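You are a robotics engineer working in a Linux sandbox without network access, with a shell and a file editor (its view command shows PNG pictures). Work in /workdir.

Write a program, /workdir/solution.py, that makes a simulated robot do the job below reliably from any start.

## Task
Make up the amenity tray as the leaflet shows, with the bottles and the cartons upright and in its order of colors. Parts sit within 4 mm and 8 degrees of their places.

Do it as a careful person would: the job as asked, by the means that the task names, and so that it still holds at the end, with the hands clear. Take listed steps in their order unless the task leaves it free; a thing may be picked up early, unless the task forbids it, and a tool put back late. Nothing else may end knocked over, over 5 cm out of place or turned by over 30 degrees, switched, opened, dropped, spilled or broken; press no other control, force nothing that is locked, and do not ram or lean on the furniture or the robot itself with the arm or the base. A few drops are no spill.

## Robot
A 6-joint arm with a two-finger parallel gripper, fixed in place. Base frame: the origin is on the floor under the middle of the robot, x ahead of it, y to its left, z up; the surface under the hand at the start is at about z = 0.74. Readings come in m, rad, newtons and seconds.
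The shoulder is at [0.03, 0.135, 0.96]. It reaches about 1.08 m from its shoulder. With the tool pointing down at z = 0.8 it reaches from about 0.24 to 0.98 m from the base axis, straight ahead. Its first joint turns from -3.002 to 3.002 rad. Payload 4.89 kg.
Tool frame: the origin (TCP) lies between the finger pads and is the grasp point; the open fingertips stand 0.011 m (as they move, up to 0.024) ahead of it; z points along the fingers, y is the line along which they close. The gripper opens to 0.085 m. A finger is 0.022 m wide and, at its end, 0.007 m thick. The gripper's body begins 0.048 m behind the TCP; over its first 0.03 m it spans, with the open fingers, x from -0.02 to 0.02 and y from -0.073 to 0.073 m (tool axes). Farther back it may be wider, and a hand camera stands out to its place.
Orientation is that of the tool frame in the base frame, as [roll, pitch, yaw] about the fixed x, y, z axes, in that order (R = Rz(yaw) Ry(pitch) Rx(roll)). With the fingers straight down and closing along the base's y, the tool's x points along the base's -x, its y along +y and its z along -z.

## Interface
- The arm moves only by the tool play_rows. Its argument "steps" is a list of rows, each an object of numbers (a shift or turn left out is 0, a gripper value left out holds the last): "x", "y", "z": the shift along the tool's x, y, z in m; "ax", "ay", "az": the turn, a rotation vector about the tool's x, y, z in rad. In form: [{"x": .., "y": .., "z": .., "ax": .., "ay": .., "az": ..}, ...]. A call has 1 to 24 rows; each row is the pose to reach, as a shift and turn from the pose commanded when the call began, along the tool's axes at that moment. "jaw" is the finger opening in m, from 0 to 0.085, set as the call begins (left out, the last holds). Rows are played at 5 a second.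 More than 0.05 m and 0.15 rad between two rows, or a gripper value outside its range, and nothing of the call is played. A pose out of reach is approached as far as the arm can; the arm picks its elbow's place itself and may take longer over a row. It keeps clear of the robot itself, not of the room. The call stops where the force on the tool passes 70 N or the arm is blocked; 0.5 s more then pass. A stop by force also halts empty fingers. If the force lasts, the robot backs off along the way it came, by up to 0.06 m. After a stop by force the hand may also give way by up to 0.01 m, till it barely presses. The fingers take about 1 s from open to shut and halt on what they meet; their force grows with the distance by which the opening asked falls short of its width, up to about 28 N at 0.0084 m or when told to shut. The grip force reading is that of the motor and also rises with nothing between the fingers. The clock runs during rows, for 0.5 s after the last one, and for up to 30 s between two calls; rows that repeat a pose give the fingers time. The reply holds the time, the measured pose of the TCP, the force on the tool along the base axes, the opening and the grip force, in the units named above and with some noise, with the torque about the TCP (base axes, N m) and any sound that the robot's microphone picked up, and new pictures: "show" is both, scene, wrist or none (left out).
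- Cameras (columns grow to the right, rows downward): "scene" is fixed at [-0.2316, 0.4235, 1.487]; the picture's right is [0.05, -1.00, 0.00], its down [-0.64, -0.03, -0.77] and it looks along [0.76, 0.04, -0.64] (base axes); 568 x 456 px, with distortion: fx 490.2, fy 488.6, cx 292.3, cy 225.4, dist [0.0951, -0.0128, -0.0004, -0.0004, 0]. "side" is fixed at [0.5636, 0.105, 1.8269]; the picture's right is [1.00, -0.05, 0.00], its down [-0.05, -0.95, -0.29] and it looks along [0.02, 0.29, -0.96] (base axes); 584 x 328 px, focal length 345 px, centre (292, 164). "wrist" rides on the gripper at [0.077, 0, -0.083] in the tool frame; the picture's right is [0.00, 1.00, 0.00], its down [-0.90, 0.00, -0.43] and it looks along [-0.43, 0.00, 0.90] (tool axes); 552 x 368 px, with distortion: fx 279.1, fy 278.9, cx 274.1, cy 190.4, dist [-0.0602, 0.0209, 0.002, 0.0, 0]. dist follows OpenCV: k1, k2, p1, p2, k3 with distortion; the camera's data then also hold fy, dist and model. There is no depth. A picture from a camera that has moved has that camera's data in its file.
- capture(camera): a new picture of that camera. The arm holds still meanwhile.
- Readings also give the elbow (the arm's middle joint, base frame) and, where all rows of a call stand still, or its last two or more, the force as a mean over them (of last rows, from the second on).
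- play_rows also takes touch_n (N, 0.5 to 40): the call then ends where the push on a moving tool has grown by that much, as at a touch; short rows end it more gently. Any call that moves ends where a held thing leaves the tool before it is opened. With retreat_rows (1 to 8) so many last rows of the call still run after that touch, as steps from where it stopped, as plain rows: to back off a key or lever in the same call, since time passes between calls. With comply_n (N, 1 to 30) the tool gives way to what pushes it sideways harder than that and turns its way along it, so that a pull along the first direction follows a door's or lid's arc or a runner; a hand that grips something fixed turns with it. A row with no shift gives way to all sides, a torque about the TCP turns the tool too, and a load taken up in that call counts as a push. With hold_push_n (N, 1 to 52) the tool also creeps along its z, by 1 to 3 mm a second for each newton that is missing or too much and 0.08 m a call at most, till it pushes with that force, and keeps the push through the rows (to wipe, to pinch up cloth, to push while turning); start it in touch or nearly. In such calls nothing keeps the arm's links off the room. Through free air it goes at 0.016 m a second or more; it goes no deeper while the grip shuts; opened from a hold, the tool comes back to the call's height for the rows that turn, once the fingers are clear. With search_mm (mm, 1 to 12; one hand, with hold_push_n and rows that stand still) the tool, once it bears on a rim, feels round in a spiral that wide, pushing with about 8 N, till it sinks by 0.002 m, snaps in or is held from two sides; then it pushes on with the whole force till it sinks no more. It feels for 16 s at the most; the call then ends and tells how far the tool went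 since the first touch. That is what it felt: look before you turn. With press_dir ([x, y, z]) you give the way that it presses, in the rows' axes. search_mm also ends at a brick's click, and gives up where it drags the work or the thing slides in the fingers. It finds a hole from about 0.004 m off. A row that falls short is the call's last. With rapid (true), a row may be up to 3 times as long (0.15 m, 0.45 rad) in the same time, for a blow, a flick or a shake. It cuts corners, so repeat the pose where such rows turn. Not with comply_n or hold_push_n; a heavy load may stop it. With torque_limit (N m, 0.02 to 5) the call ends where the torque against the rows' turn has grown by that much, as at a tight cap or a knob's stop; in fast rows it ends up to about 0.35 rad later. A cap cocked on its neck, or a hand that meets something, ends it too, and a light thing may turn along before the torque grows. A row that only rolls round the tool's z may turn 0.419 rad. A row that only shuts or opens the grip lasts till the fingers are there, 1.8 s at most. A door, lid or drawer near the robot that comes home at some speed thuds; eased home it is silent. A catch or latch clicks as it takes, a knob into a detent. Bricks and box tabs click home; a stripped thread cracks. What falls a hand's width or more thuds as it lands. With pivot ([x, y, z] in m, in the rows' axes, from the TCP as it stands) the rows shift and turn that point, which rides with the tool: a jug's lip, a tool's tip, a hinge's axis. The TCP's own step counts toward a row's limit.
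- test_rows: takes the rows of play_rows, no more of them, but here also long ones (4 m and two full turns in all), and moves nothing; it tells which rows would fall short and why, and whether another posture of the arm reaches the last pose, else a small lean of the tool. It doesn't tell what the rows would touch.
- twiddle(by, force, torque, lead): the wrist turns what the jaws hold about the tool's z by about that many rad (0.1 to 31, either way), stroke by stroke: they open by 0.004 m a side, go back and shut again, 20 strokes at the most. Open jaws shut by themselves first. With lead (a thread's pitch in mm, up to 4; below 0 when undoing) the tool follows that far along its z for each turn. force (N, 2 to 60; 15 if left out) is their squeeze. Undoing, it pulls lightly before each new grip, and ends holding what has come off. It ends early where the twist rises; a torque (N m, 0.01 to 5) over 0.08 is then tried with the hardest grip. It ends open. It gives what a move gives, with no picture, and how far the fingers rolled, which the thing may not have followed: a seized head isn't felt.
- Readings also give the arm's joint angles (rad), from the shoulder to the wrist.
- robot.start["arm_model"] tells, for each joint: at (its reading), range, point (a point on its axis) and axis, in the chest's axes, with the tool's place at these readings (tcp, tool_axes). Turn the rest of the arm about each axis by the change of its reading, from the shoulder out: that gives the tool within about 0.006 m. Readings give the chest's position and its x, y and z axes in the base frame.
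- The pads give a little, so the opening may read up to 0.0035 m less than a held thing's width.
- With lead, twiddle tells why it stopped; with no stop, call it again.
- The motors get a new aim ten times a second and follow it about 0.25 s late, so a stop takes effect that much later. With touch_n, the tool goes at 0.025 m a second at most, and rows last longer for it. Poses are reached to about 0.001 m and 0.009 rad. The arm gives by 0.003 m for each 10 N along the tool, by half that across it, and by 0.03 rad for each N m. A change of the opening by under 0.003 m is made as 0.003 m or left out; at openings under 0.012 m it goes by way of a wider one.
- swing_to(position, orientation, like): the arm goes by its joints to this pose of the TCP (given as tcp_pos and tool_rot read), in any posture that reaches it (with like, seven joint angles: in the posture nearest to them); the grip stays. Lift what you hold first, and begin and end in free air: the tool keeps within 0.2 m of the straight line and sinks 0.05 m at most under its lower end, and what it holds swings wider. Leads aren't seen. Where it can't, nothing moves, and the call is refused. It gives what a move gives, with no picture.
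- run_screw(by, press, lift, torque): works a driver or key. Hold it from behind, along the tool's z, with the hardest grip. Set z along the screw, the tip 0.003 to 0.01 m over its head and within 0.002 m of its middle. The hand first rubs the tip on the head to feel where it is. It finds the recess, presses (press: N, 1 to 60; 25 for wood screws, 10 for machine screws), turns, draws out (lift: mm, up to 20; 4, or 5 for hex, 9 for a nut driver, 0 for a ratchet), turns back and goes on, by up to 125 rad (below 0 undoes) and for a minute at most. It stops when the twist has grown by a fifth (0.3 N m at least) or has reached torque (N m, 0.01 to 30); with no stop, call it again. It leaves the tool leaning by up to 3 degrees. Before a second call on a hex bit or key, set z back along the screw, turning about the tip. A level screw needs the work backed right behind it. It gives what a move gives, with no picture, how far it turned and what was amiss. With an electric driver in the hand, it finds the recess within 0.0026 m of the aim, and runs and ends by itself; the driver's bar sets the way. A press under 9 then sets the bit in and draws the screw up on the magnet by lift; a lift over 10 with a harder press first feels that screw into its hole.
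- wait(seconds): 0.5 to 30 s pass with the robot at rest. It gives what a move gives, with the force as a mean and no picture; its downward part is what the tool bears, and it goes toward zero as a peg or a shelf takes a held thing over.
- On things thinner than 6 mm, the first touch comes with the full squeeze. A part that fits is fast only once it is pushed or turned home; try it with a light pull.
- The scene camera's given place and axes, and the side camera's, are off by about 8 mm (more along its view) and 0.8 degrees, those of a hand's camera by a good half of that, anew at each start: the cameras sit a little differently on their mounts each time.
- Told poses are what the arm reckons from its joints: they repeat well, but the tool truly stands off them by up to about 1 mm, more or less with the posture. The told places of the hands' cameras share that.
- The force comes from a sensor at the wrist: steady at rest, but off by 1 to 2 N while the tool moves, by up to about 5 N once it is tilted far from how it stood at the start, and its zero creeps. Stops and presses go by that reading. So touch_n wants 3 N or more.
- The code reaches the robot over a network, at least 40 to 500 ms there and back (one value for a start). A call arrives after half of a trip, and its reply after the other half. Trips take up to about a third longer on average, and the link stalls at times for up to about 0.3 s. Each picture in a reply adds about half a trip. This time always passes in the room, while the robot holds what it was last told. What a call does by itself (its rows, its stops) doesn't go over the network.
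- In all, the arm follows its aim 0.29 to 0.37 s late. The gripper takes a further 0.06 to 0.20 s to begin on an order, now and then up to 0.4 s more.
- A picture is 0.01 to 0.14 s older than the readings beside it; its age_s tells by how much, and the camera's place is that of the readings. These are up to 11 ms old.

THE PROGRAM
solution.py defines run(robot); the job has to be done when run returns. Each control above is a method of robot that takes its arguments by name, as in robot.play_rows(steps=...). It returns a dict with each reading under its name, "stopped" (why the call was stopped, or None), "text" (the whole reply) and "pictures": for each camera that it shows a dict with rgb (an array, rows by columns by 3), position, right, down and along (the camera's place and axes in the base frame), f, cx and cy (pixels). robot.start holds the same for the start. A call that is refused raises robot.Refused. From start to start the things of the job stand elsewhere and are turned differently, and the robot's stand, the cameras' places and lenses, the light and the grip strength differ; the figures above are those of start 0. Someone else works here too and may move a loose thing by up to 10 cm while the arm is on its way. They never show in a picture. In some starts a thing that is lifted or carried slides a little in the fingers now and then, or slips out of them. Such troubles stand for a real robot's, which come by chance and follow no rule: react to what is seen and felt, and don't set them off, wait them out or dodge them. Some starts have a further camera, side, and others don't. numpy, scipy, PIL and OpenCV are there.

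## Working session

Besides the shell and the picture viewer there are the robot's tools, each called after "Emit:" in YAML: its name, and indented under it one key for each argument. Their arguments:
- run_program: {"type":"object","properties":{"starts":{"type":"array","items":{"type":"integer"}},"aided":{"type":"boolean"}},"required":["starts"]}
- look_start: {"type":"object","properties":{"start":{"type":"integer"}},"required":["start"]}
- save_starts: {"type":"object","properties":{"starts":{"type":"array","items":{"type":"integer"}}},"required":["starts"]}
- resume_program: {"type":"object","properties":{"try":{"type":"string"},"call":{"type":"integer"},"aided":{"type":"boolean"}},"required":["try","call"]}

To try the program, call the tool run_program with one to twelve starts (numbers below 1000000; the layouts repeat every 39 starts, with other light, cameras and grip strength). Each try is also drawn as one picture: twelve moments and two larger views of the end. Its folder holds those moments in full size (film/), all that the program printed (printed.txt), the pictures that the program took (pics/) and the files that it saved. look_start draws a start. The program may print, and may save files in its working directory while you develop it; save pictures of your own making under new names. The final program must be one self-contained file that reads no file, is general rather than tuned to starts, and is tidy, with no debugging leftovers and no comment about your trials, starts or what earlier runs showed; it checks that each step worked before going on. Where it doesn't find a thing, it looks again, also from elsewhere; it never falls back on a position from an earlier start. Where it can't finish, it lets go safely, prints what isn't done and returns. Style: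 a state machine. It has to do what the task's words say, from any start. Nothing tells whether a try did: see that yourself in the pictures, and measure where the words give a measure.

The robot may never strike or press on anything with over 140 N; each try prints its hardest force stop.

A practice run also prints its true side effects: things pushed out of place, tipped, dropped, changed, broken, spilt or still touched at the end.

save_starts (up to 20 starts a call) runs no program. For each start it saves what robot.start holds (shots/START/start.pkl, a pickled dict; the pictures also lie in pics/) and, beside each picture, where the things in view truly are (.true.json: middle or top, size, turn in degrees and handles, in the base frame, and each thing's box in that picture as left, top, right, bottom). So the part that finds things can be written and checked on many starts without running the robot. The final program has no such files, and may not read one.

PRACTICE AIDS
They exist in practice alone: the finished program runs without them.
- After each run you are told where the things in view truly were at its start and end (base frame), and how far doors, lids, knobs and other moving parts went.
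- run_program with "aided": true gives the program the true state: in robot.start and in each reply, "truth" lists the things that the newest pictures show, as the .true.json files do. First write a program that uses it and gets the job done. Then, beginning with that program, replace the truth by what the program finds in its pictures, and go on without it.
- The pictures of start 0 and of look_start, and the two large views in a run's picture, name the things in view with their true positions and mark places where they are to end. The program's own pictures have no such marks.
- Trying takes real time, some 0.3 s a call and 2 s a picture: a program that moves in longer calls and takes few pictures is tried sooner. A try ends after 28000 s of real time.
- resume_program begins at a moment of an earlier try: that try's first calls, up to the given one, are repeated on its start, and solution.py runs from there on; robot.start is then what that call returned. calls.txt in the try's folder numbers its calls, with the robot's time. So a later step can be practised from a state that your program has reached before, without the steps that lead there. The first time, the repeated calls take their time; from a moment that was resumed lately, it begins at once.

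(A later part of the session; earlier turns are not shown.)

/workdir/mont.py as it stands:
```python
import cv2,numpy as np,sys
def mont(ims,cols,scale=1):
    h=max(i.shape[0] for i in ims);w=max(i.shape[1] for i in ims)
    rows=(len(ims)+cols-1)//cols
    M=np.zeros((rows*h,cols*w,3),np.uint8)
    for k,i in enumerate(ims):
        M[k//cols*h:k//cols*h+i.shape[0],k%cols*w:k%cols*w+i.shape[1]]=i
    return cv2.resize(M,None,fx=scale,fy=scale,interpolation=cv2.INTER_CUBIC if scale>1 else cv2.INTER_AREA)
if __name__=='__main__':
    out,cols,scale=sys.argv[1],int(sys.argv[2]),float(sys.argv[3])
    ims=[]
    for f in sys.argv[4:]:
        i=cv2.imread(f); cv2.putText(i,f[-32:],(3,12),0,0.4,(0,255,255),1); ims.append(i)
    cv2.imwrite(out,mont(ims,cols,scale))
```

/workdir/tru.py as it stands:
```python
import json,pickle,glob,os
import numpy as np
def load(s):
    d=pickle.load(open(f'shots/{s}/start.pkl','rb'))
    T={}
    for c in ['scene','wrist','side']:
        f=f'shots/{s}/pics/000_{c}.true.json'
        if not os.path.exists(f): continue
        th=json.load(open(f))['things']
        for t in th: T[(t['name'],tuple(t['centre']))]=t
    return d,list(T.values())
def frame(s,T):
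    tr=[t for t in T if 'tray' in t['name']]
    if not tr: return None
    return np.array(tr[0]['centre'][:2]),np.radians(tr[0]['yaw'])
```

View /workdir/v/a.png

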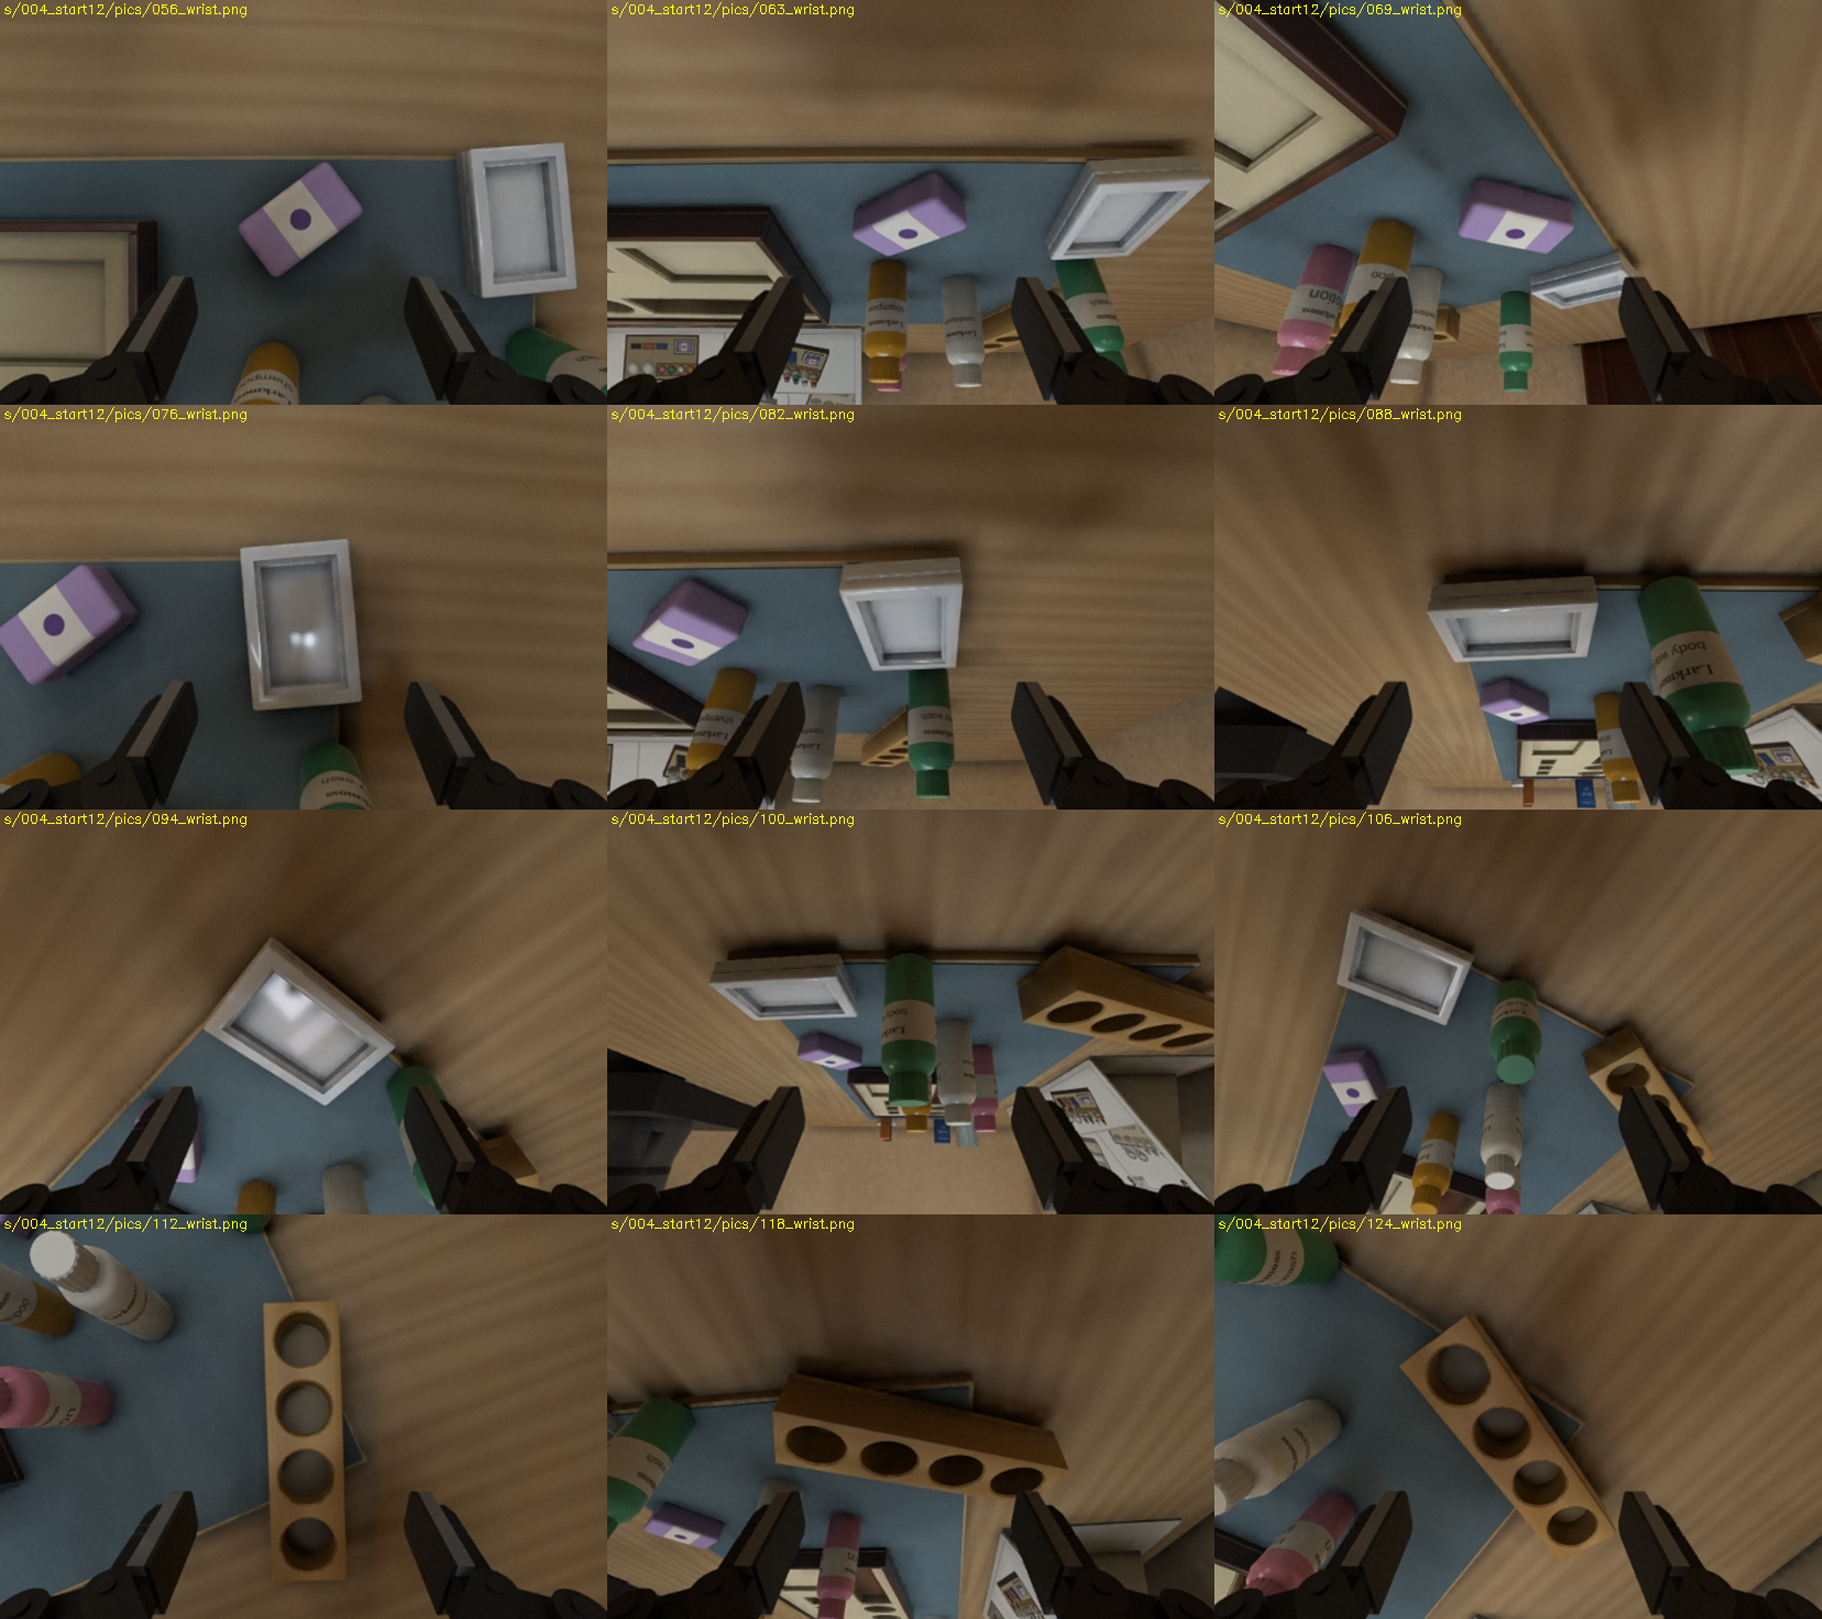

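View /workdir/v/b.png

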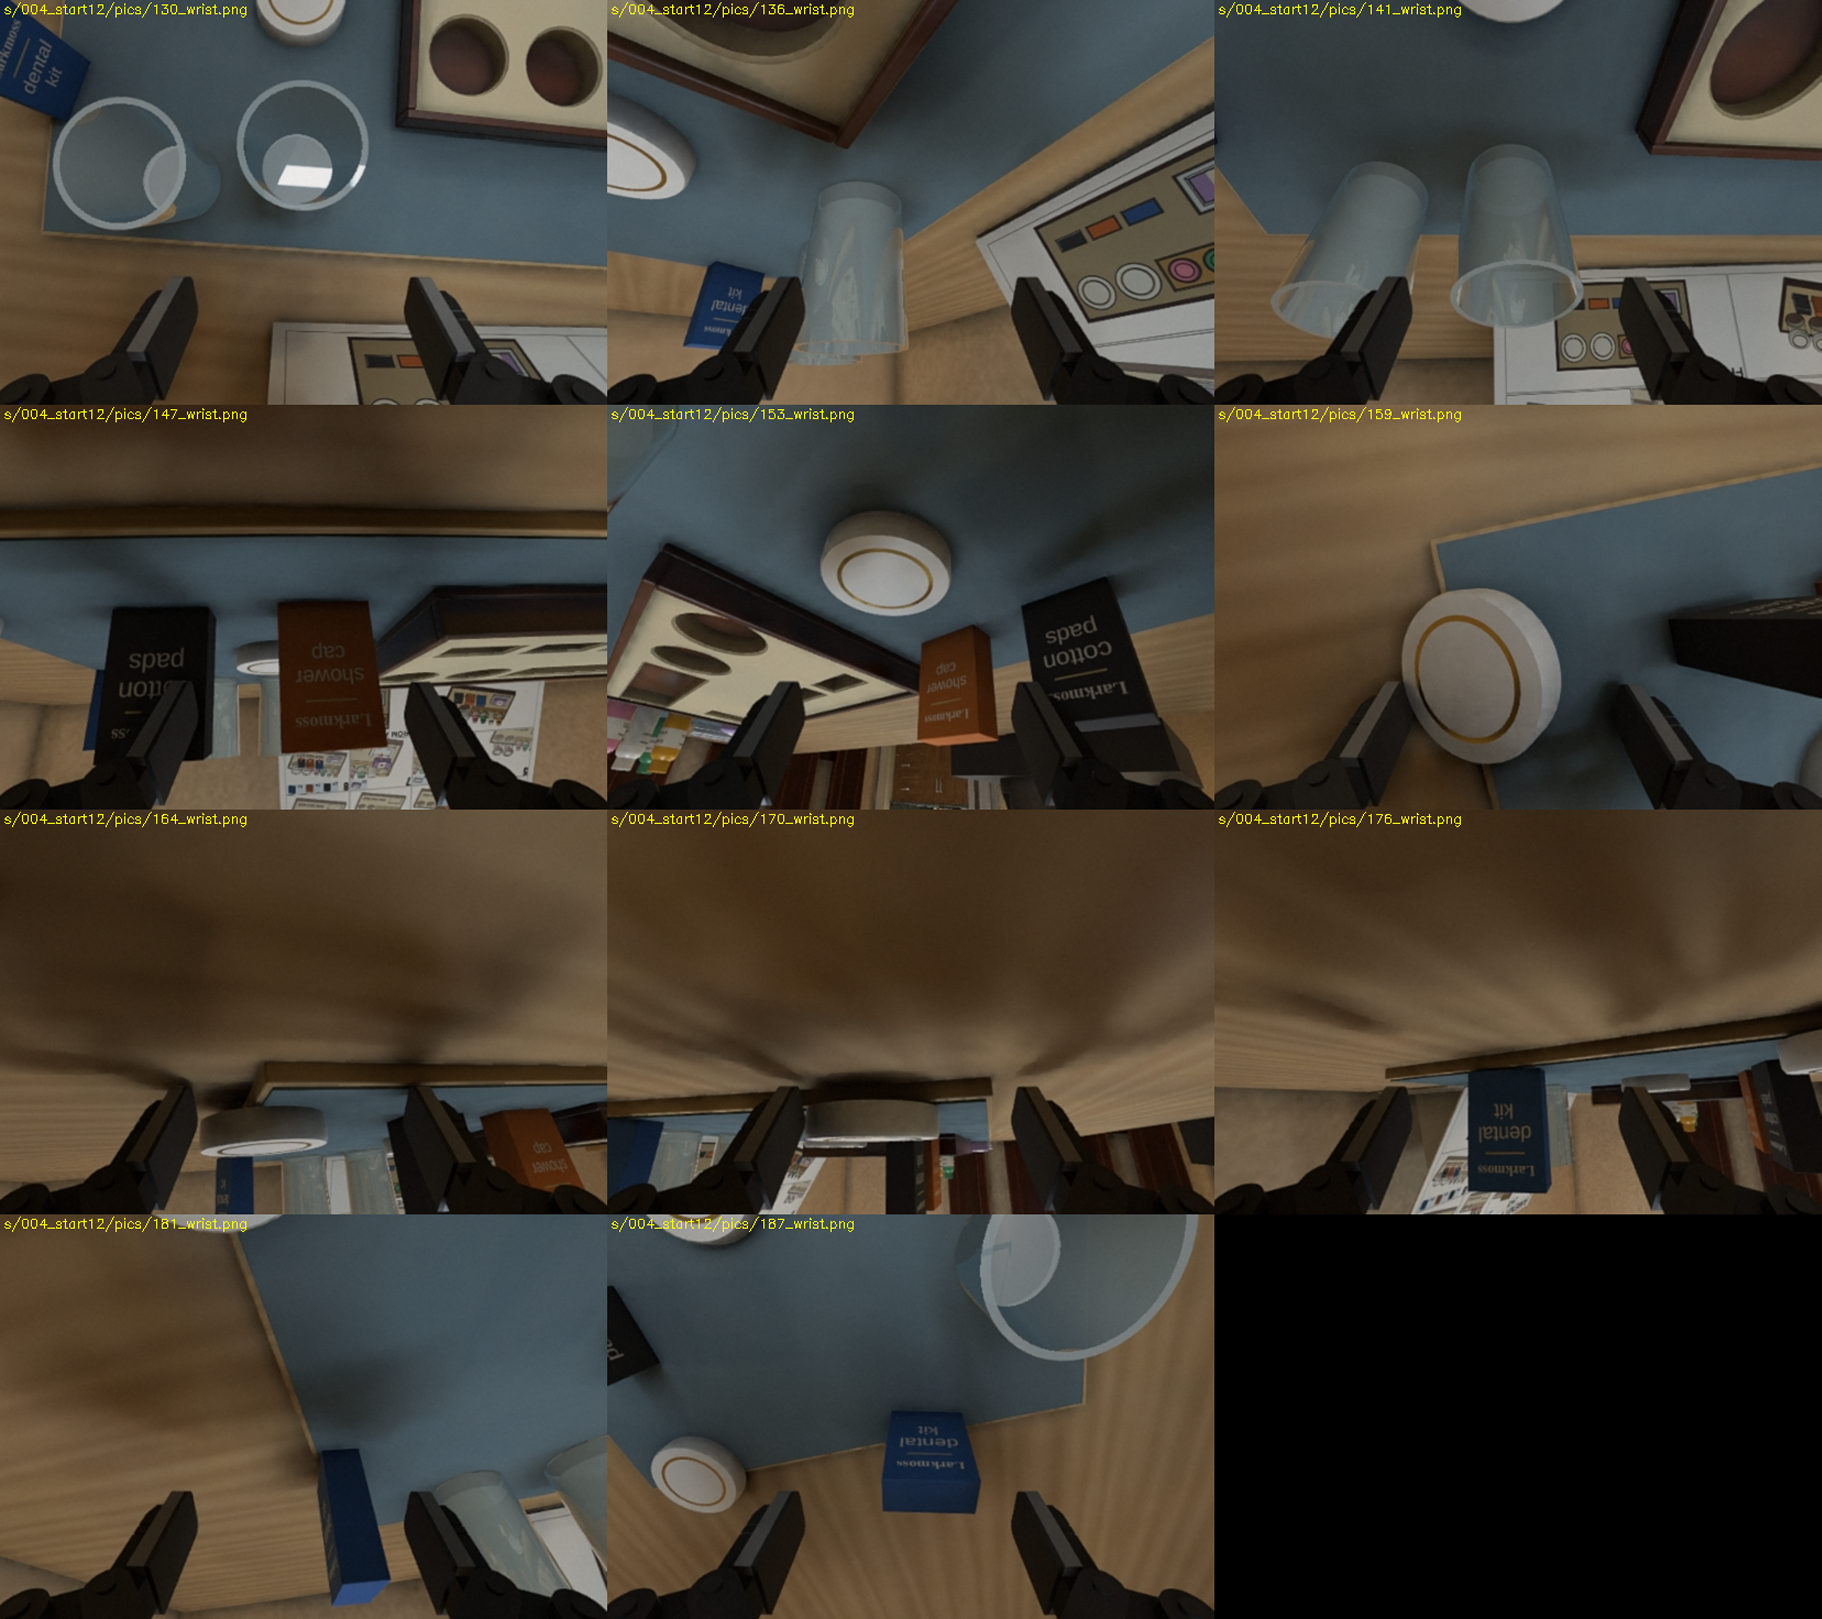

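```bash
cd /workdir; mkdir -p src; cat > src/a_geometry.py <<'E'
import itertools

import cv2
import numpy as np
from scipy import ndimage
from scipy.optimize import linear_sum_assignment
from scipy.spatial.transform import Rotation

MM = 0.001
DEG = np.pi / 180
EX, EY, EZ = np.eye(3)


# --------------------------------------------------------------------------------------
# Poses (4 x 4 matrices, single or stacked) and solids
# --------------------------------------------------------------------------------------

def norm(v):
    return np.sqrt(np.einsum("...i,...i->...", v, v))


def dot(a, b):
    return np.einsum("...i,...i->...", a, b)


def unit(v):
    v = np.asarray(v, float)
    return v / np.maximum(norm(v), 1e-12)[..., None]


def wrap(angle):
    return (angle + np.pi) % (2 * np.pi) - np.pi


def pose(place=(0, 0, 0), axes=np.eye(3)):
    place, axes = np.asarray(place, float), np.asarray(axes, float)
    out = np.zeros(np.broadcast_shapes(place.shape[:-1], axes.shape[:-2]) + (4, 4))
    out[..., :3, :3], out[..., :3, 3], out[..., 3, 3] = axes, place, 1
    return out


def turn(vector):
    vector = np.array(vector, float)
    axes = Rotation.from_rotvec(vector.reshape(-1, 3)).as_matrix()
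    return pose(axes=axes.reshape(vector.shape[:-1] + (3, 3)))


def turn_of(T):
    vector = Rotation.from_matrix(np.array(T[..., :3, :3]).reshape(-1, 3, 3)).as_rotvec()
    return vector.reshape(T.shape[:-2] + (3,))


def inverse(T):
    axes = np.swapaxes(T[..., :3, :3], -1, -2)
    return pose(-(axes @ T[..., :3, 3:])[..., 0], axes)


def rotate(T, vectors):
    return vectors @ np.swapaxes(T[..., :3, :3], -1, -2)


def apply(T, points):
    return rotate(T, points) + (T[:3, 3] if T.ndim == 2 else T[..., None, :3, 3])


def shifted(T, shift):
    return pose(shift) @ T


def nudged(T, step):
    """T shifted by step[:3] and turned about its own origin by step[3:], in outer axes."""
    step = np.asarray(step, float)
    return pose(T[..., :3, 3] + step[..., :3], turn(step[..., 3:])[..., :3, :3] @ T[..., :3, :3])


def difference(A, B):
    """The step that nudges B onto A."""
    return np.concatenate([A[..., :3, 3] - B[..., :3, 3], turn_of(A @ inverse(B))], -1)


def swing(a, b):
    """The smallest rotation vector that takes direction a to direction b."""
    cross = np.cross(a, b)
    return unit(cross) * np.arctan2(norm(cross), dot(a, b))[..., None]


class Solid:
    """A box, or a cylinder along its own z, given by its pose and half sizes."""

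    def __init__(self, T, half, is_round=False):
        self.T, self.half, self.is_round = T, np.asarray(half, float), is_round
        self.radius = norm(self.half[1:] if is_round else self.half)

    def at(self, T):
        return Solid(T @ self.T, self.half, self.is_round)

    def local(self, points):
        return (points - self.T[:3, 3]) @ self.T[:3, :3]

    def distance(self, points):
        """Signed distance of the points from the surface."""
        p = np.abs(self.local(points))
        if self.is_round:
            out = np.stack([norm(p[..., :2]), p[..., 2]], -1) - self.half[1:]
        else:
            out = p - self.half
        return norm(np.maximum(out, 0)) + np.minimum(out.max(-1), 0)

    def entry(self, eye, points, grow=0.0):
        """The share of the way from eye to each point at which it enters the solid, or inf."""
        half = self.half + grow
        o = self.local(eye)
        d = self.local(points) - o
        d = np.where(np.abs(d) < 1e-9, 1e-9, d)
        near, far = (-np.sign(d) * half - o) / d, (np.sign(d) * half - o) / d
        if self.is_round:
            a, b = dot(d[..., :2], d[..., :2]), dot(d[..., :2], o[..., :2])
            square = b * b - a * (dot(o[..., :2], o[..., :2]) - half[0] ** 2)
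            root = np.sqrt(np.maximum(square, 0))
            near = np.maximum(near[..., 2], (-b - root) / a)
            far = np.minimum(far[..., 2], (-b + root) / a)
        else:
            near, far = near.max(-1), far.min(-1)
        return np.where((near < far) & (far > 0), near, np.inf)

    def surface(self, spacing):
        """Points all over the surface, its edges included."""
        ticks = [np.linspace(-1, 1, int(np.ceil(2 * h / spacing)) + 1) for h in self.half]
        p = np.stack(np.meshgrid(*ticks), -1).reshape(-1, 3)
        p = p[np.abs(p).max(1) == 1]
        if self.is_round:
            p[:, :2] = unit(p[:, :2]) * np.abs(p[:, :2]).max(1, keepdims=True)
        return apply(self.T, p * self.half)


def box(x, y, z):
    """The box that spans these (low, high) ranges, in mm."""
    span = np.array([x, y, z], float) * MM
    return Solid(pose(span.mean(1)), np.abs(span[:, 1] - span[:, 0]) / 2)


def cylinder(radius, low, high):
    return Solid(pose(EZ * (low + high) / 2 * MM), np.array([radius, radius, (high - low) / 2]) * MM, True)


def hidden(eye, points, solids, grow=0.0):
    out = np.zeros(len(points), bool)
    for solid in solids:
        out |= solid.entry(eye, points, grow) < 1
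    return out
E
cat > m0.py <<'E'
exec(open('src/a_geometry.py').read())
import pickle
from mont import mont
class V0:
    mount=np.eye(4)
    def __init__(s,p):
        s.rgb=p['rgb']; s.told=pose(p['position'],Rotation.from_matrix(np.c_[p['right'],p['down'],p['along']]).as_matrix())
        s.f=np.array([p['f'],p.get('fy',p['f'])]); s.c=np.array([p['cx'],p['cy']]); s.dist=p.get('dist',np.zeros(5))
    @property
    def T(s): return s.told@V0.mount
    def project(s,P):
        T=s.T;q=(P-T[:3,3])@T[:3,:3]; x=q[...,0]/q[...,2]; y=q[...,1]/q[...,2]; r=x*x+y*y
        k1,k2,p1,p2,k3=s.dist; g=1+r*(k1+r*(k2+r*k3))
        return np.stack([x*g+2*p1*x*y+p2*(r+2*x*x),y*g+p1*(r+2*y*y)+2*p2*x*y],-1)*s.f+s.c
    def ortho(s,T,xr,yr,res):
        X,Y=np.meshgrid(np.arange(xr[0],xr[1]+1e-9,res),np.arange(yr[1],yr[0]-1e-9,-res))
        uv=s.project(apply(T,np.stack([X,Y,0*X],-1)*MM)).astype(np.float32)
        return cv2.remap(s.rgb[...,::-1].copy(),uv,None,cv2.INTER_CUBIC)
def ticks(im,xr,yr,res,st=10):
    for x in range(int(np.ceil(xr[0]/st))*st,int(xr[1])+1,st):
        for y in range(int(np.ceil(yr[0]/st))*st,int(yr[1])+1,st):
            cv2.circle(im,(round((x-xr[0])/res),round((yr[1]-y)/res)),1 if x%50 or y%50 else 3,(0,0,255),-1)
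    return im
st,log=pickle.load(open('runs/004_start12/log.pkl','rb'))
VV=[V0(l['pictures']['wrist']) for l in log]
TT=pose([.595,.065,.75])@turn(-EZ*90*DEG)
E
python3 - <<'E'
exec(open('m0.py').read())
im=VV[0].ortho(TT@pose([0,0,.02]),(-180,180),(-110,110),.25)
cv2.imwrite('v/a.png',ticks(im,(-180,180),(-110,110),.25))
print(VV[0].f,VV[0].c,VV[0].dist,VV[0].rgb.shape)
from tru import load
for s in range(0,39,4):
    d,T=load(s); p=d['pictures']['wrist']; v=V0(p)
    tool=pose(d['tcp_pos'],Rotation.from_euler('xyz',d['tool_rot']).as_matrix())
    M=inverse(tool)@v.told
    print(s,v.f,v.c,v.dist,v.rgb.shape,M[:3,3].round(4),M[:3,2].round(3),d['chest position'],d['tool_rot'],d['joint angles'][-1])
E
```

```text
[279.1 278.9] [274.1 190.4] [-0.0602  0.0209  0.002   0.      0.    ] (368, 552, 3)
0 [279.1 278.9] [274.1 190.4] [-0.0602  0.0209  0.002   0.      0.    ] (368, 552, 3) [ 0.0766  0.0001 -0.0832] [-0.43   0.     0.903] [-0.0, -0.0001, 0.96] [-3.141, 0.0, 3.141] 0.218
4 [279.1 278.9] [274.1 190.4] [-0.0602  0.0209  0.002   0.      0.    ] (368, 552, 3) [ 0.0766  0.0003 -0.0831] [-0.433 -0.     0.902] [-0.0001, 0.0, 0.96] [3.142, 0.0, -3.14] 0.733
8 [279.1 278.9] [274.1 190.4] [-0.0602  0.0209  0.002   0.      0.    ] (368, 552, 3) [ 0.0767 -0.0003 -0.0829] [-0.43   0.     0.903] [-0.0, 0.0, 0.9599] [3.142, 0.0, 3.142] 0.34
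12 [279.1 278.9] [274.1 190.4] [-0.0602  0.0209  0.002   0.      0.    ] (368, 552, 3) [ 0.0766  0.0001 -0.0831] [-0.432  0.001  0.902] [0.0001, -0.0001, 0.9599] [3.141, 0.002, -3.14] -0.199
16 [279.1 278.9] [274.1 190.4] [-0.0602  0.0209  0.002   0.      0.    ] (368, 552, 3) [ 0.0765  0.0001 -0.083 ] [-0.43  -0.     0.903] [-0.0001, -0.0001, 0.9599] [-3.142, 0.0, 3.142] 0.599
20 [279.1 278.9] [274.1 190.4] [-0.0602  0.0209  0.002   0.      0.    ] (368, 552, 3) [ 0.0766 -0.0001 -0.0828] [-0.431  0.002  0.902] [-0.0, 0.0, 0.9601] [3.14, -0.002, 3.138] 1.222
24 [279.1 278.9] [274.1 190.4] [-0.0602  0.0209  0.002   0.      0.    ] (368, 552, 3) [ 0.0769  0.0001 -0.0828] [-0.429  0.001  0.903] [-0.0, 0.0, 0.9599] [-3.141, 0.0, -3.141] -0.845
28 [279.1 278.9] [274.1 190.4] [-0.0602  0.0209  0.002   0.      0.    ] (368, 552, 3) [ 0.0768  0.     -0.0831] [-0.431  0.003  0.902] [0.0, 0.0001, 0.96] [3.142, 0.0, -3.141] 1.119
32 [279.1 278.9] [274.1 190.4] [-0.0602  0.0209  0.002   0.      0.    ] (368, 552, 3) [ 0.0767 -0.     -0.0834] [-0.431 -0.     0.902] [0.0001, -0.0, 0.96] [-3.142, 0.0, -3.141] 0.25
36 [279.1 278.9] [274.1 190.4] [-0.0602  0.0209  0.002   0.      0.    ] (368, 552, 3) [ 0.0766 -0.0002 -0.0829] [-0.429 -0.     0.903] [0.0001, 0.0002, 0.96] [-3.141, 0.0, -3.142] 0.834
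```

View /workdir/v/a.png

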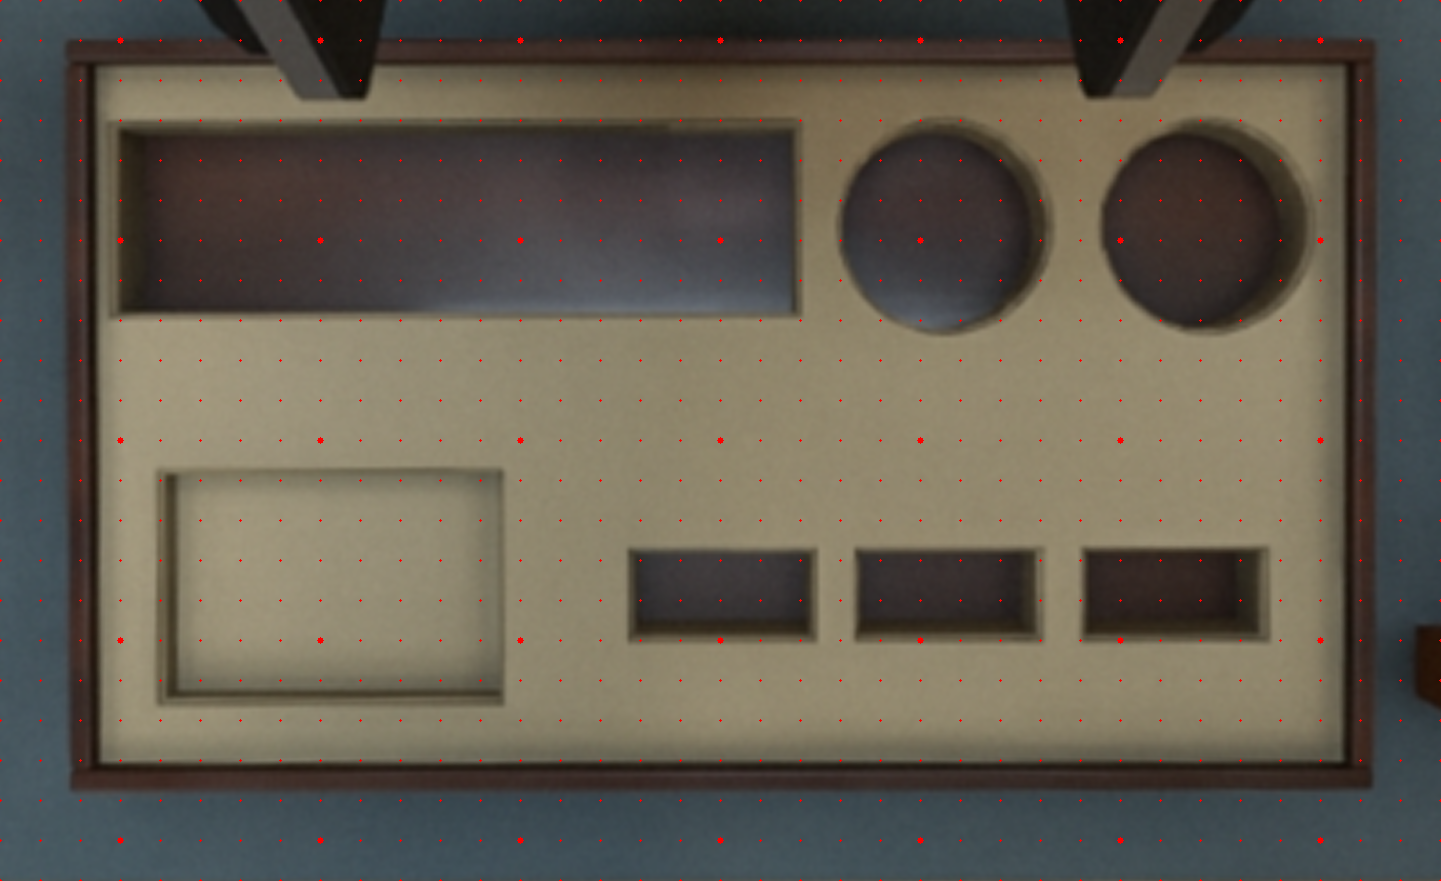

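```bash
cd /workdir; cat > src/b_edges.py <<'E'


# --------------------------------------------------------------------------------------
# Edge models: the lines that a thing shows in a picture
# --------------------------------------------------------------------------------------

NOWHERE = np.zeros(3)
WARM, BLUISH = unit([1, 1, 0]), unit([0, 0.4, 1])


def edge_rows(points, along, face_a, face_b, rounding=0.0, sharp=True, rise=NOWHERE):
    """Edge samples. `rise` is the color that grows across a printed edge, if that is known."""
    columns = [points * MM, along, face_a, face_b, rise, [rounding * MM, sharp]]
    return np.hstack([np.broadcast_to(c, (len(points), np.shape(c)[-1])) for c in columns])


def between(a, b, count):
    share = np.linspace(0.08, 0.92, count)[:, None]
    return np.array(a) * (1 - share) + np.array(b) * share


def spokes(count):
    angle = (np.arange(count) + 0.5) * 2 * np.pi / count
    return np.stack([np.cos(angle), np.sin(angle), 0 * angle], -1)


def box_edges(size, counts, rounding=0.0, sharp=True):
    half, axes, rows = np.array(size) / 2 - rounding, np.eye(3), []
    for i, a, b in itertools.product(range(3), (-1, 1), (-1, 1)):
        face_a, face_b = a * axes[i - 1], b * axes[i - 2]
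        ends = [(face_a + face_b + end * axes[i]) * half for end in (-1, 1)]
        rows.append(edge_rows(between(*ends, counts[i]), axes[i], face_a, face_b, rounding, sharp))
    return np.vstack(rows)


def rim_edges(radius, z, facing, count, rounding=0.0, sharp=True):
    """Where the wall of a round thing meets its top (facing 1) or its bottom (facing -1)."""
    out = spokes(count)
    points = out * (radius - rounding) + EZ * (z - facing * rounding)
    return edge_rows(points, np.cross(EZ, out), out, facing * EZ, rounding, sharp)


def flank_edges(low, high, count):
    """Both flanks of a round wall between two (radius, z) pairs."""
    return np.vstack([edge_rows(EZ[None] * z, side * EZ, NOWHERE, NOWHERE, radius, False)
                      for radius, z in between(low, high, count) for side in (-1, 1)])


def band_edges(radius, z, count):
    out = spokes(count)
    return edge_rows(out * radius + EZ * z, np.cross(EZ, out), out, out)


def disc_edges(centre, radius, count, rise):
    """A circle on an upward face; the color `rise` grows outwards."""
    out = spokes(count)
    return edge_rows(out * radius + centre, np.cross(EZ, out), EZ, EZ, rise=rise)


def frame_edges(centre, size, counts, rise):
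    """A rectangle on an upward face; the color `rise` grows outwards."""
    half, rows = np.array([*size, 0]) / 2, []
    for out, count in zip((EY, EX, -EY, -EX), 2 * list(counts)):
        along = np.cross(EZ, out)
        points = between((out - along) * half, (out + along) * half, count) + centre
        rows.append(edge_rows(points, along, EZ, EZ, rise=rise))
    return np.vstack(rows)


def outline(edges, eye):
    """Where each edge sample lies as seen from `eye`, the way across it, and whether it shows."""
    core, along, face_a, face_b = (edges[:, i:i + 3] for i in (0, 3, 6, 9))
    rounding, sharp = edges[:, 15], edges[:, 16] > 0
    sight = eye[..., None, :] - core
    square = sight - dot(sight, along)[..., None] * along
    toward, lean = unit(square), np.minimum(rounding / np.maximum(norm(square), 1e-9), 1)
    middle = unit(face_a + face_b)
    flank, printed = norm(middle) < 0.5, dot(face_a, face_b) > 0.99
    across = np.cross(along, toward)
    across *= np.where((dot(across, middle) < 0) & ~printed, -1, 1)[..., None]
    a, b = dot(toward, face_a) - lean, dot(toward, face_b) - lean
    contour = np.where(flank, lean < 0.7, a * b < 0)
    inner = sharp & (np.minimum(a, b) * norm(square) > 0.2 * norm(sight))
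    bulge = across * np.sqrt(1 - lean ** 2)[..., None] + toward * lean[..., None]
    points = core + rounding[:, None] * np.where(contour[..., None], bulge, middle)
    return points, across, contour | inner, contour
E
cat > src/d_view.py <<'E'


# --------------------------------------------------------------------------------------
# Pictures, and fitting edge models to them
# --------------------------------------------------------------------------------------

def sample(image, pixels):
    """Interpolated values of an image of up to four channels."""
    flat = np.zeros((-(-pixels[..., 0].size // 256) * 256 or 256, 2), np.float32)
    flat[:pixels[..., 0].size] = pixels.reshape(-1, 2)
    values = cv2.remap(image, flat.reshape(-1, 256, 2), None, cv2.INTER_LINEAR)
    values = values.reshape((-1,) + image.shape[2:])[:pixels[..., 0].size]
    return values.reshape(pixels.shape[:-1] + image.shape[2:])


class View:
    """One picture with its camera. `mount` corrects the told pose; `fingers` block the sight."""

    def __init__(self, picture, mount=np.eye(4), fingers=()):
        axes = np.column_stack([picture["right"], picture["down"], picture["along"]])
        self.told = pose(picture["position"], Rotation.from_matrix(axes).as_matrix())
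        self.focal = np.array([picture["f"], picture.get("fy", picture["f"])])
        self.centre = np.array([picture["cx"], picture["cy"]])
        self.lens = picture.get("dist", np.zeros(5))
        self.image = cv2.GaussianBlur(np.asarray(picture["rgb"], np.float32), (0, 0), 0.5)
        self.slopes = [cv2.Sobel(self.image, -1, i, 1 - i, scale=1 / 8) for i in (1, 0)]
        self.fingers = fingers
        self.remount(mount)

    def remount(self, mount):
        self.T = self.told @ mount
        self.eye = self.T[:3, 3]
        self.clear = np.zeros(self.image.shape[:2], np.float32)
        self.clear[3:-3, 3:-3] = 1
        self.clear *= 1 - self.shade(self.fingers)

    def project(self, points):
        """Pixels of the points; those far outside the field of view land outside the picture."""
        q = (points - self.eye) @ self.T[:3, :3]
        depth = np.maximum(q[..., 2], 0.002)
        x, y = np.clip(q[..., 0] / depth, -20, 20), np.clip(q[..., 1] / depth, -20, 20)
        r = np.minimum(x * x + y * y, 2.0)
        k1, k2, p1, p2, k3 = self.lens
        gain = 1 + r * (k1 + r * (k2 + r * k3)) + 2 * (p1 * y + p2 * x)
        return np.stack([x * gain + p2 * r, y * gain + p1 * r], -1) * self.focal + self.centre

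    def shade(self, solids):
        """The pixels that these solids cover."""
        mask = np.zeros(self.image.shape[:2], np.float32)
        for solid in solids:
            points = solid.surface(max(0.008, solid.radius / 6))
            points = points[(points - self.eye) @ self.T[:3, 2] > 0.015]
            if len(points) > 2:
                cv2.fillConvexPoly(mask, cv2.convexHull(np.int32(self.project(points).round())), 1)
        return mask

    def sees(self, points, solids=()):
        return (sample(self.clear, self.project(points)) > 0.99) & ~hidden(self.eye, points, solids)


class Trace:
    """The visible edge samples of a shape in a view, with the picture's edges around each."""

    def __init__(self, shape, T, view, blockers, reach):
        points, across, shows, contour = outline(shape.edges, apply(inverse(T), view.eye))
        points, across = apply(T, points), rotate(T, across)
        lifted = points + unit(view.eye - points) * 0.003
        shows &= view.sees(lifted, blockers)
        shows &= ~hidden(view.eye, lifted, [s.at(T) for s in shape.solids], -0.0012)
        self.index, self.view, self.points = np.flatnonzero(shows), view, points[shows]
        self.contour = contour[shows]
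        self.pixels = view.project(self.points)
        along = unit(view.project(self.points + rotate(T, shape.edges[shows, 3:6]) * 1e-4) - self.pixels)
        normal = along[:, ::-1] * [1, -1]
        outward = view.project(self.points + across[shows] * 1e-4) - self.pixels
        self.normal = normal * np.where(dot(normal, outward) < 0, -1, 1)[:, None]
        self.gain = np.stack([dot(view.project(self.points + axis * 1e-4) - self.pixels, self.normal)
                              for axis in np.eye(3)], -1) / 1e-4
        steps = np.arange(-np.ceil(reach) - 1, np.ceil(reach) + 1.1, 0.5)
        line = self.pixels[:, None] + steps[:, None] * self.normal[:, None]
        slope = np.stack([sample(s, line) for s in view.slopes], -1)
        crosswise, lengthwise = dot(slope, self.normal[:, None, None]), dot(slope, along[:, None, None])
        rise = shape.edges[shows, None, 12:15]
        strength = np.where(norm(rise) > 0, dot(crosswise, rise), norm(crosswise))
        left, here, right = strength[:, :-4], strength[:, 2:-2], strength[:, 4:]
        peak = (here >= strength[:, 1:-3]) & (here > strength[:, 3:-1]) & (2 * here > left + right)
        peak &= (here > 1.8 * norm(lengthwise)[:, 2:-2]) & (sample(view.clear, line)[:, 2:-2] > 0.99)
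        fine = 0.5 * (right - left) / np.maximum(2 * here - left - right, 1e-6)
        self.offsets = steps[2:-2] + np.clip(fine, -0.5, 0.5)
        contrast = here / (1.6 + 0.012 * norm(sample(view.image, line))[:, 2:-2])
        self.merit = np.where(peak, contrast ** 3 / (1 + np.abs(contrast) ** 3), 0)
        self.bold = np.abs(contrast) ** 0.3

    def match(self, spread, moved=0.0):
        """For each sample the offset of its likeliest edge, and that edge's weight."""
        offsets = self.offsets - np.reshape(moved, (-1, 1))
        weights = self.merit * np.exp(-0.5 * (offsets / spread) ** 2)
        best = np.arange(len(offsets)), (weights * self.bold).argmax(1)
        return offsets[best], weights[best]

    def jacobian(self, origin):
        return np.hstack([self.gain, np.cross(self.points - origin, self.gain)])


def stiffness(shifts_mm, turns_deg, frame=np.eye(4)):
    """The information matrix of a pose that is known to these spreads along a frame's axes."""
    spread = np.r_[np.broadcast_to(shifts_mm, 3) * MM, np.broadcast_to(turns_deg, 3) * DEG]
    axes = np.kron(np.eye(2), frame[:3, :3])
    return axes @ np.diag(spread ** -2.0) @ axes.T


def fit(shape, T, views, blockers=(), spreads=(3, 2, 1.3, 0.9), prior=stiffness(6, 8), anchor=None):
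    """Pulls a pose onto the pictures' edges. Gives the pose and the share of edges that match."""
    anchor = T if anchor is None else anchor
    weights = np.zeros(0)
    for spread in spreads:
        traces = [Trace(shape, T, view, blockers, 2.5 * spread + 1) for view in views]
        rows = [trace.jacobian(T[:3, 3]) for trace in traces]
        J, strayed, step = np.vstack(rows), difference(T, anchor), np.zeros(6)
        if len(J) < 8:
            return T, 0.0
        for _ in range(5):
            matches = [trace.match(spread, row @ step) for trace, row in zip(traces, rows)]
            offsets, weights = np.hstack(matches)
            weighted = J.T * weights / spread ** 2
            step += np.linalg.solve(weighted @ J + prior, weighted @ offsets - prior @ (strayed + step))
        T = nudged(T, step)
    return T, float(weights.mean())
E
cat > m1.py <<'E'
for f in ['a_geometry','b_edges','d_view']: exec(open(f'src/{f}.py').read())
import pickle
from mont import mont
from types import SimpleNamespace as NS
np.set_printoptions(precision=2,suppress=True,linewidth=180)
def tip(gap): return 11+np.sqrt(57.5**2-(37-(85.4-gap/MM)/2)**2)-44
def fing(gap):
    t=tip(gap);g=gap/2/MM
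    return [b for s in (1,-1) for b in [box((-13,13),(s*(g-2),s*(g+10)),(t-40,t+2)),box((-15,15),(s*(g+3),s*(g+20)),(t-50,t-15)),box((-22,22),(s*(g-2),s*(g+35)),(t-75,t-36))]]
def mk(l,mount=np.eye(4)):
    tool=pose(l['tcp_pos'],Rotation.from_euler('xyz',l['tool_rot']).as_matrix())
    return View(l['pictures']['wrist'],mount,[s.at(tool) for s in fing(l['finger_gap'])])
def draw(v,items,scale=2,blockers=(),crop=None):
    im=cv2.resize(np.uint8(np.clip(v.image[...,::-1]*(0.8+0.6*v.clear[...,None])+20*(1-v.clear[...,None]),0,255)),None,fx=scale,fy=scale,interpolation=cv2.INTER_CUBIC)
    for sh,T in items:
        t=Trace(sh,T,v,blockers,3); o,w=t.match(0.9)
        for p,ww in zip(t.pixels,w):
            cv2.circle(im,tuple(np.int32(((p+.5)*scale-.5)*16)),16,(0,255,0) if ww>.4 else (0,0,255),-1,cv2.LINE_AA,4)
    if crop:
        c=(v.project(items[0][1][:3,3])*scale); im=cv2.getRectSubPix(im,(crop,crop),tuple(map(float,np.round(c))))
    return im
def trayshape(p):
    z=p['z']
    e=[frame_edges((p['lx'],p['ly'],z),(p['ll'],p['lw']),(24,8),WARM),frame_edges((p['sx'],p['sy'],z),(p['sl'],p['sw']),(12,8),WARM)]
    e+=[disc_edges((p[k],p['gy'],z),p['gr'],28,WARM) for k in('g1','g2')]
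    e+=[frame_edges((p[k],p['cy'],z),(p['cl'],p['cw']),(7,4),WARM) for k in('c1','c2','c3')]
    return NS(edges=np.vstack(e),solids=[box((-165,165),(-95,95),(0,z))])
st,log=pickle.load(open('runs/004_start12/log.pkl','rb'))
TT=pose([.595,.065,.75])@turn(-EZ*90*DEG)
E
cat > m2.py <<'E'
exec(open('m1.py').read())
VV=[mk(l) for l in log[:13]]
p=dict(z=18.,lx=-68,ly=50,ll=176.5,lw=50.5,sx=-100,sy=-44,sl=88.5,sw=60.5,g1=58,g2=125,gy=50,gr=27.5,c1=1,c2=58.5,c3=116,cy=-46,cl=48.5,cw=24.5)
keys=[k for k in p if k not in('z','lx','ly','ll','gy')]
Ts=[]
for v in VV:
    T,q=fit(trayshape(p),TT,[v],spreads=(8,6,4,3,2,1.3,.9),prior=stiffness(8,1)); Ts.append(T); print(difference(T,TT)*1e3,q)
mount=np.eye(4);T=TT
# joint: mount, tray, per-view errors, params
from scipy.optimize import least_squares
def res(x):
    M=nudged(np.eye(4),x[:6]);T=nudged(TT,x[6:])
    return np.concatenate([difference(v.told@M@inverse(v.told)@Ti,T)*[1e3,1e3,1e3,200,200,200] for v,Ti in zip(VV,Ts)])
x=least_squares(res,np.zeros(12)).x; print(x*1e3); print(res(x).reshape(-1,6))
mount=nudged(np.eye(4),x[:6]);T=nudged(TT,x[6:]); E=np.zeros((len(VV),6))
keys=[k for k in p if k not in('z','lx','ly','gy')]
for it in range(8):
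    n=12+len(keys)+6*len(VV);H=np.zeros((n,n));g=np.zeros(n);sh=trayshape(p);rr=[]
    for i,v in enumerate(VV):
        v.remount(mount@nudged(np.eye(4),E[i]));t=Trace(sh,T,v,[],4);o,w=t.match(1.2);rr.append(np.sqrt((w*o*o).sum()/w.sum()))
        J=np.zeros((len(o),n));Jc=-t.jacobian(v.eye)@np.kron(np.eye(2),v.T[:3,:3]);J[:,:6]=Jc;J[:,6:12]=t.jacobian(T[:3,3]);b=12+len(keys)+6*i;J[:,b:b+6]=Jc
        for j,k in enumerate(keys):
            P=apply(T,outline(trayshape({**p,k:p[k]+.1}).edges,apply(inverse(T),v.eye))[0][t.index]);J[:,12+j]=dot(P-t.points,t.gain)/.1
        H+=J.T*w@J;g+=J.T*w@o;S=stiffness(.3,.04);H[b:b+6,b:b+6]+=S;g[b:b+6]-=S@E[i]
    d=np.linalg.solve(H,g);mount=mount@nudged(np.eye(4),d[:6]);T=nudged(T,d[6:12]);E+=d[12+len(keys):].reshape(-1,6)
    for j,k in enumerate(keys):p[k]+=d[12+j]
print(np.array(rr));print(difference(mount,np.eye(4))*1e3,difference(T,TT)*1e3);print(np.sqrt(np.diag(np.linalg.inv(H)))[:12]*1e3);print({k:round(float(v),2) for k,v in p.items()});print(E*1e3)
pickle.dump((mount,T,p),open('cal12.pkl','wb'))
cv2.imwrite('v/a.png',mont([draw(VV[i],[(trayshape(p),T)],3) for i in (10,11)],1))
E
python3 m2.py
```

```text
[ 5.3  -0.13 -7.96  6.43 -7.12 -8.03] 0.7625332741661216
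[10.44 -0.21 -0.79  5.75 -7.98 -0.09] 0.7574496780527991
[ 1.25 -0.32 -9.26  3.48 -2.71 -8.58] 0.7789776296358067
[ 2.07  8.63 -2.32  7.31  4.28 -5.46] 0.739941768815213
[-7.17  5.54 -4.15  4.41 18.85 -3.77] 0.761501411791795
[ 1.89  3.77 -6.88  9.07 -3.18 -1.17] 0.6917152025946448
[ 0.93 -7.41 -2.36  2.53 -0.19 -7.17] 0.7786265930207105
[-5.92 -2.38 -6.37  4.29  8.06 -6.49] 0.7542701966199957
[ 2.08 -2.62  4.74  5.15 18.73  2.75] 0.7348977067316063
[ 4.43 -0.15 -5.09 -0.98 35.98 -1.16] 0.8341403590872272
[ 4.13  0.92 -5.91 10.26 22.45 -8.86] 0.7074329275578403
[ 5.21  0.19 -4.02 -1.15 46.42 -0.66] 0.766286914974
[ 5.62  0.59 -3.7  -3.42 23.14 -2.39] 0.7349362294115028
[ 0.39 -5.34 -6.85  0.22  1.31 -2.39 -0.5   1.07  1.08  4.59 12.31 -1.45]
[[ 0.38 -0.5  -2.19  0.62 -3.84 -0.85]
 [ 2.28 -0.62 -0.83  0.08 -4.01  0.79]
 [-0.26 -0.64 -1.83  0.21 -2.95 -1.11]
 [ 0.55  0.    0.51  0.5  -1.56 -0.26]
 [-0.28  0.01 -1.31 -0.09  1.29  0.09]
 [-0.32 -0.52 -0.28  1.03 -2.78  0.47]
 [ 0.71 -0.69  0.51 -0.37 -2.53 -0.6 ]
 [ 0.61 -0.77 -1.63 -0.19 -0.98 -0.49]
 [-1.24  4.16  4.68  0.08  1.44  1.37]
 [-0.84 -0.76  0.11 -0.9   4.78  0.58]
 [-1.54  0.31 -0.53  1.34  2.08 -0.98]
 [-0.4  -0.19  1.31 -0.93  6.87  0.68]
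 [ 0.35  0.21  1.48 -1.39  2.21  0.33]]
[0.53 0.57 0.51 0.65 0.51 0.58 0.49 0.47 0.49 0.56 0.68 0.6  0.61]
[ 1.09 -3.49 -5.15  8.12 -2.11  0.12] [-0.89  0.28  1.62  3.55  9.52 -5.96]
[0.22 0.26 0.47 0.95 0.81 1.42 0.14 0.17 0.32 0.85 1.47 1.47]
{'z': 18.0, 'lx': -68.0, 'ly': 50.0, 'll': 173.33, 'lw': 48.76, 'sx': -99.88, 'sy': -43.26, 'sl': 88.66, 'sw': 60.44, 'g1': 56.75, 'g2': 123.32, 'gy': 50.0, 'gr': 26.71, 'c1': 0.05, 'c2': 58.2, 'c3': 116.44, 'cy': -44.87, 'cl': 48.05, 'cw': 23.24}
[[ 0.26 -0.03 -0.09 -0.01  0.17 -0.22]
 [-0.04 -0.15  0.28  0.6  -0.21  0.9 ]
 [ 0.4  -0.12 -0.26  0.45  0.85 -0.62]
 [ 0.   -0.07  0.05  0.05  0.64 -0.91]
 [ 0.04  0.18 -0.15 -0.26  0.03 -0.1 ]
 [-0.03  0.07  0.19  0.01 -0.07  0.05]
 [ 0.07 -0.13 -0.01  0.22 -0.01 -0.02]
 [-0.03  0.18 -0.08 -0.43  0.13  0.07]
 [-0.09 -0.11  0.19  0.22 -0.3   0.42]
 [-0.17  0.12 -0.14 -0.34 -0.73  0.96]
 [-0.3  -0.08 -0.27 -0.   -0.48  0.28]
 [ 0.    0.14  0.06 -0.23 -0.17 -0.53]
 [-0.11 -0.01  0.23 -0.28  0.16 -0.27]]
```

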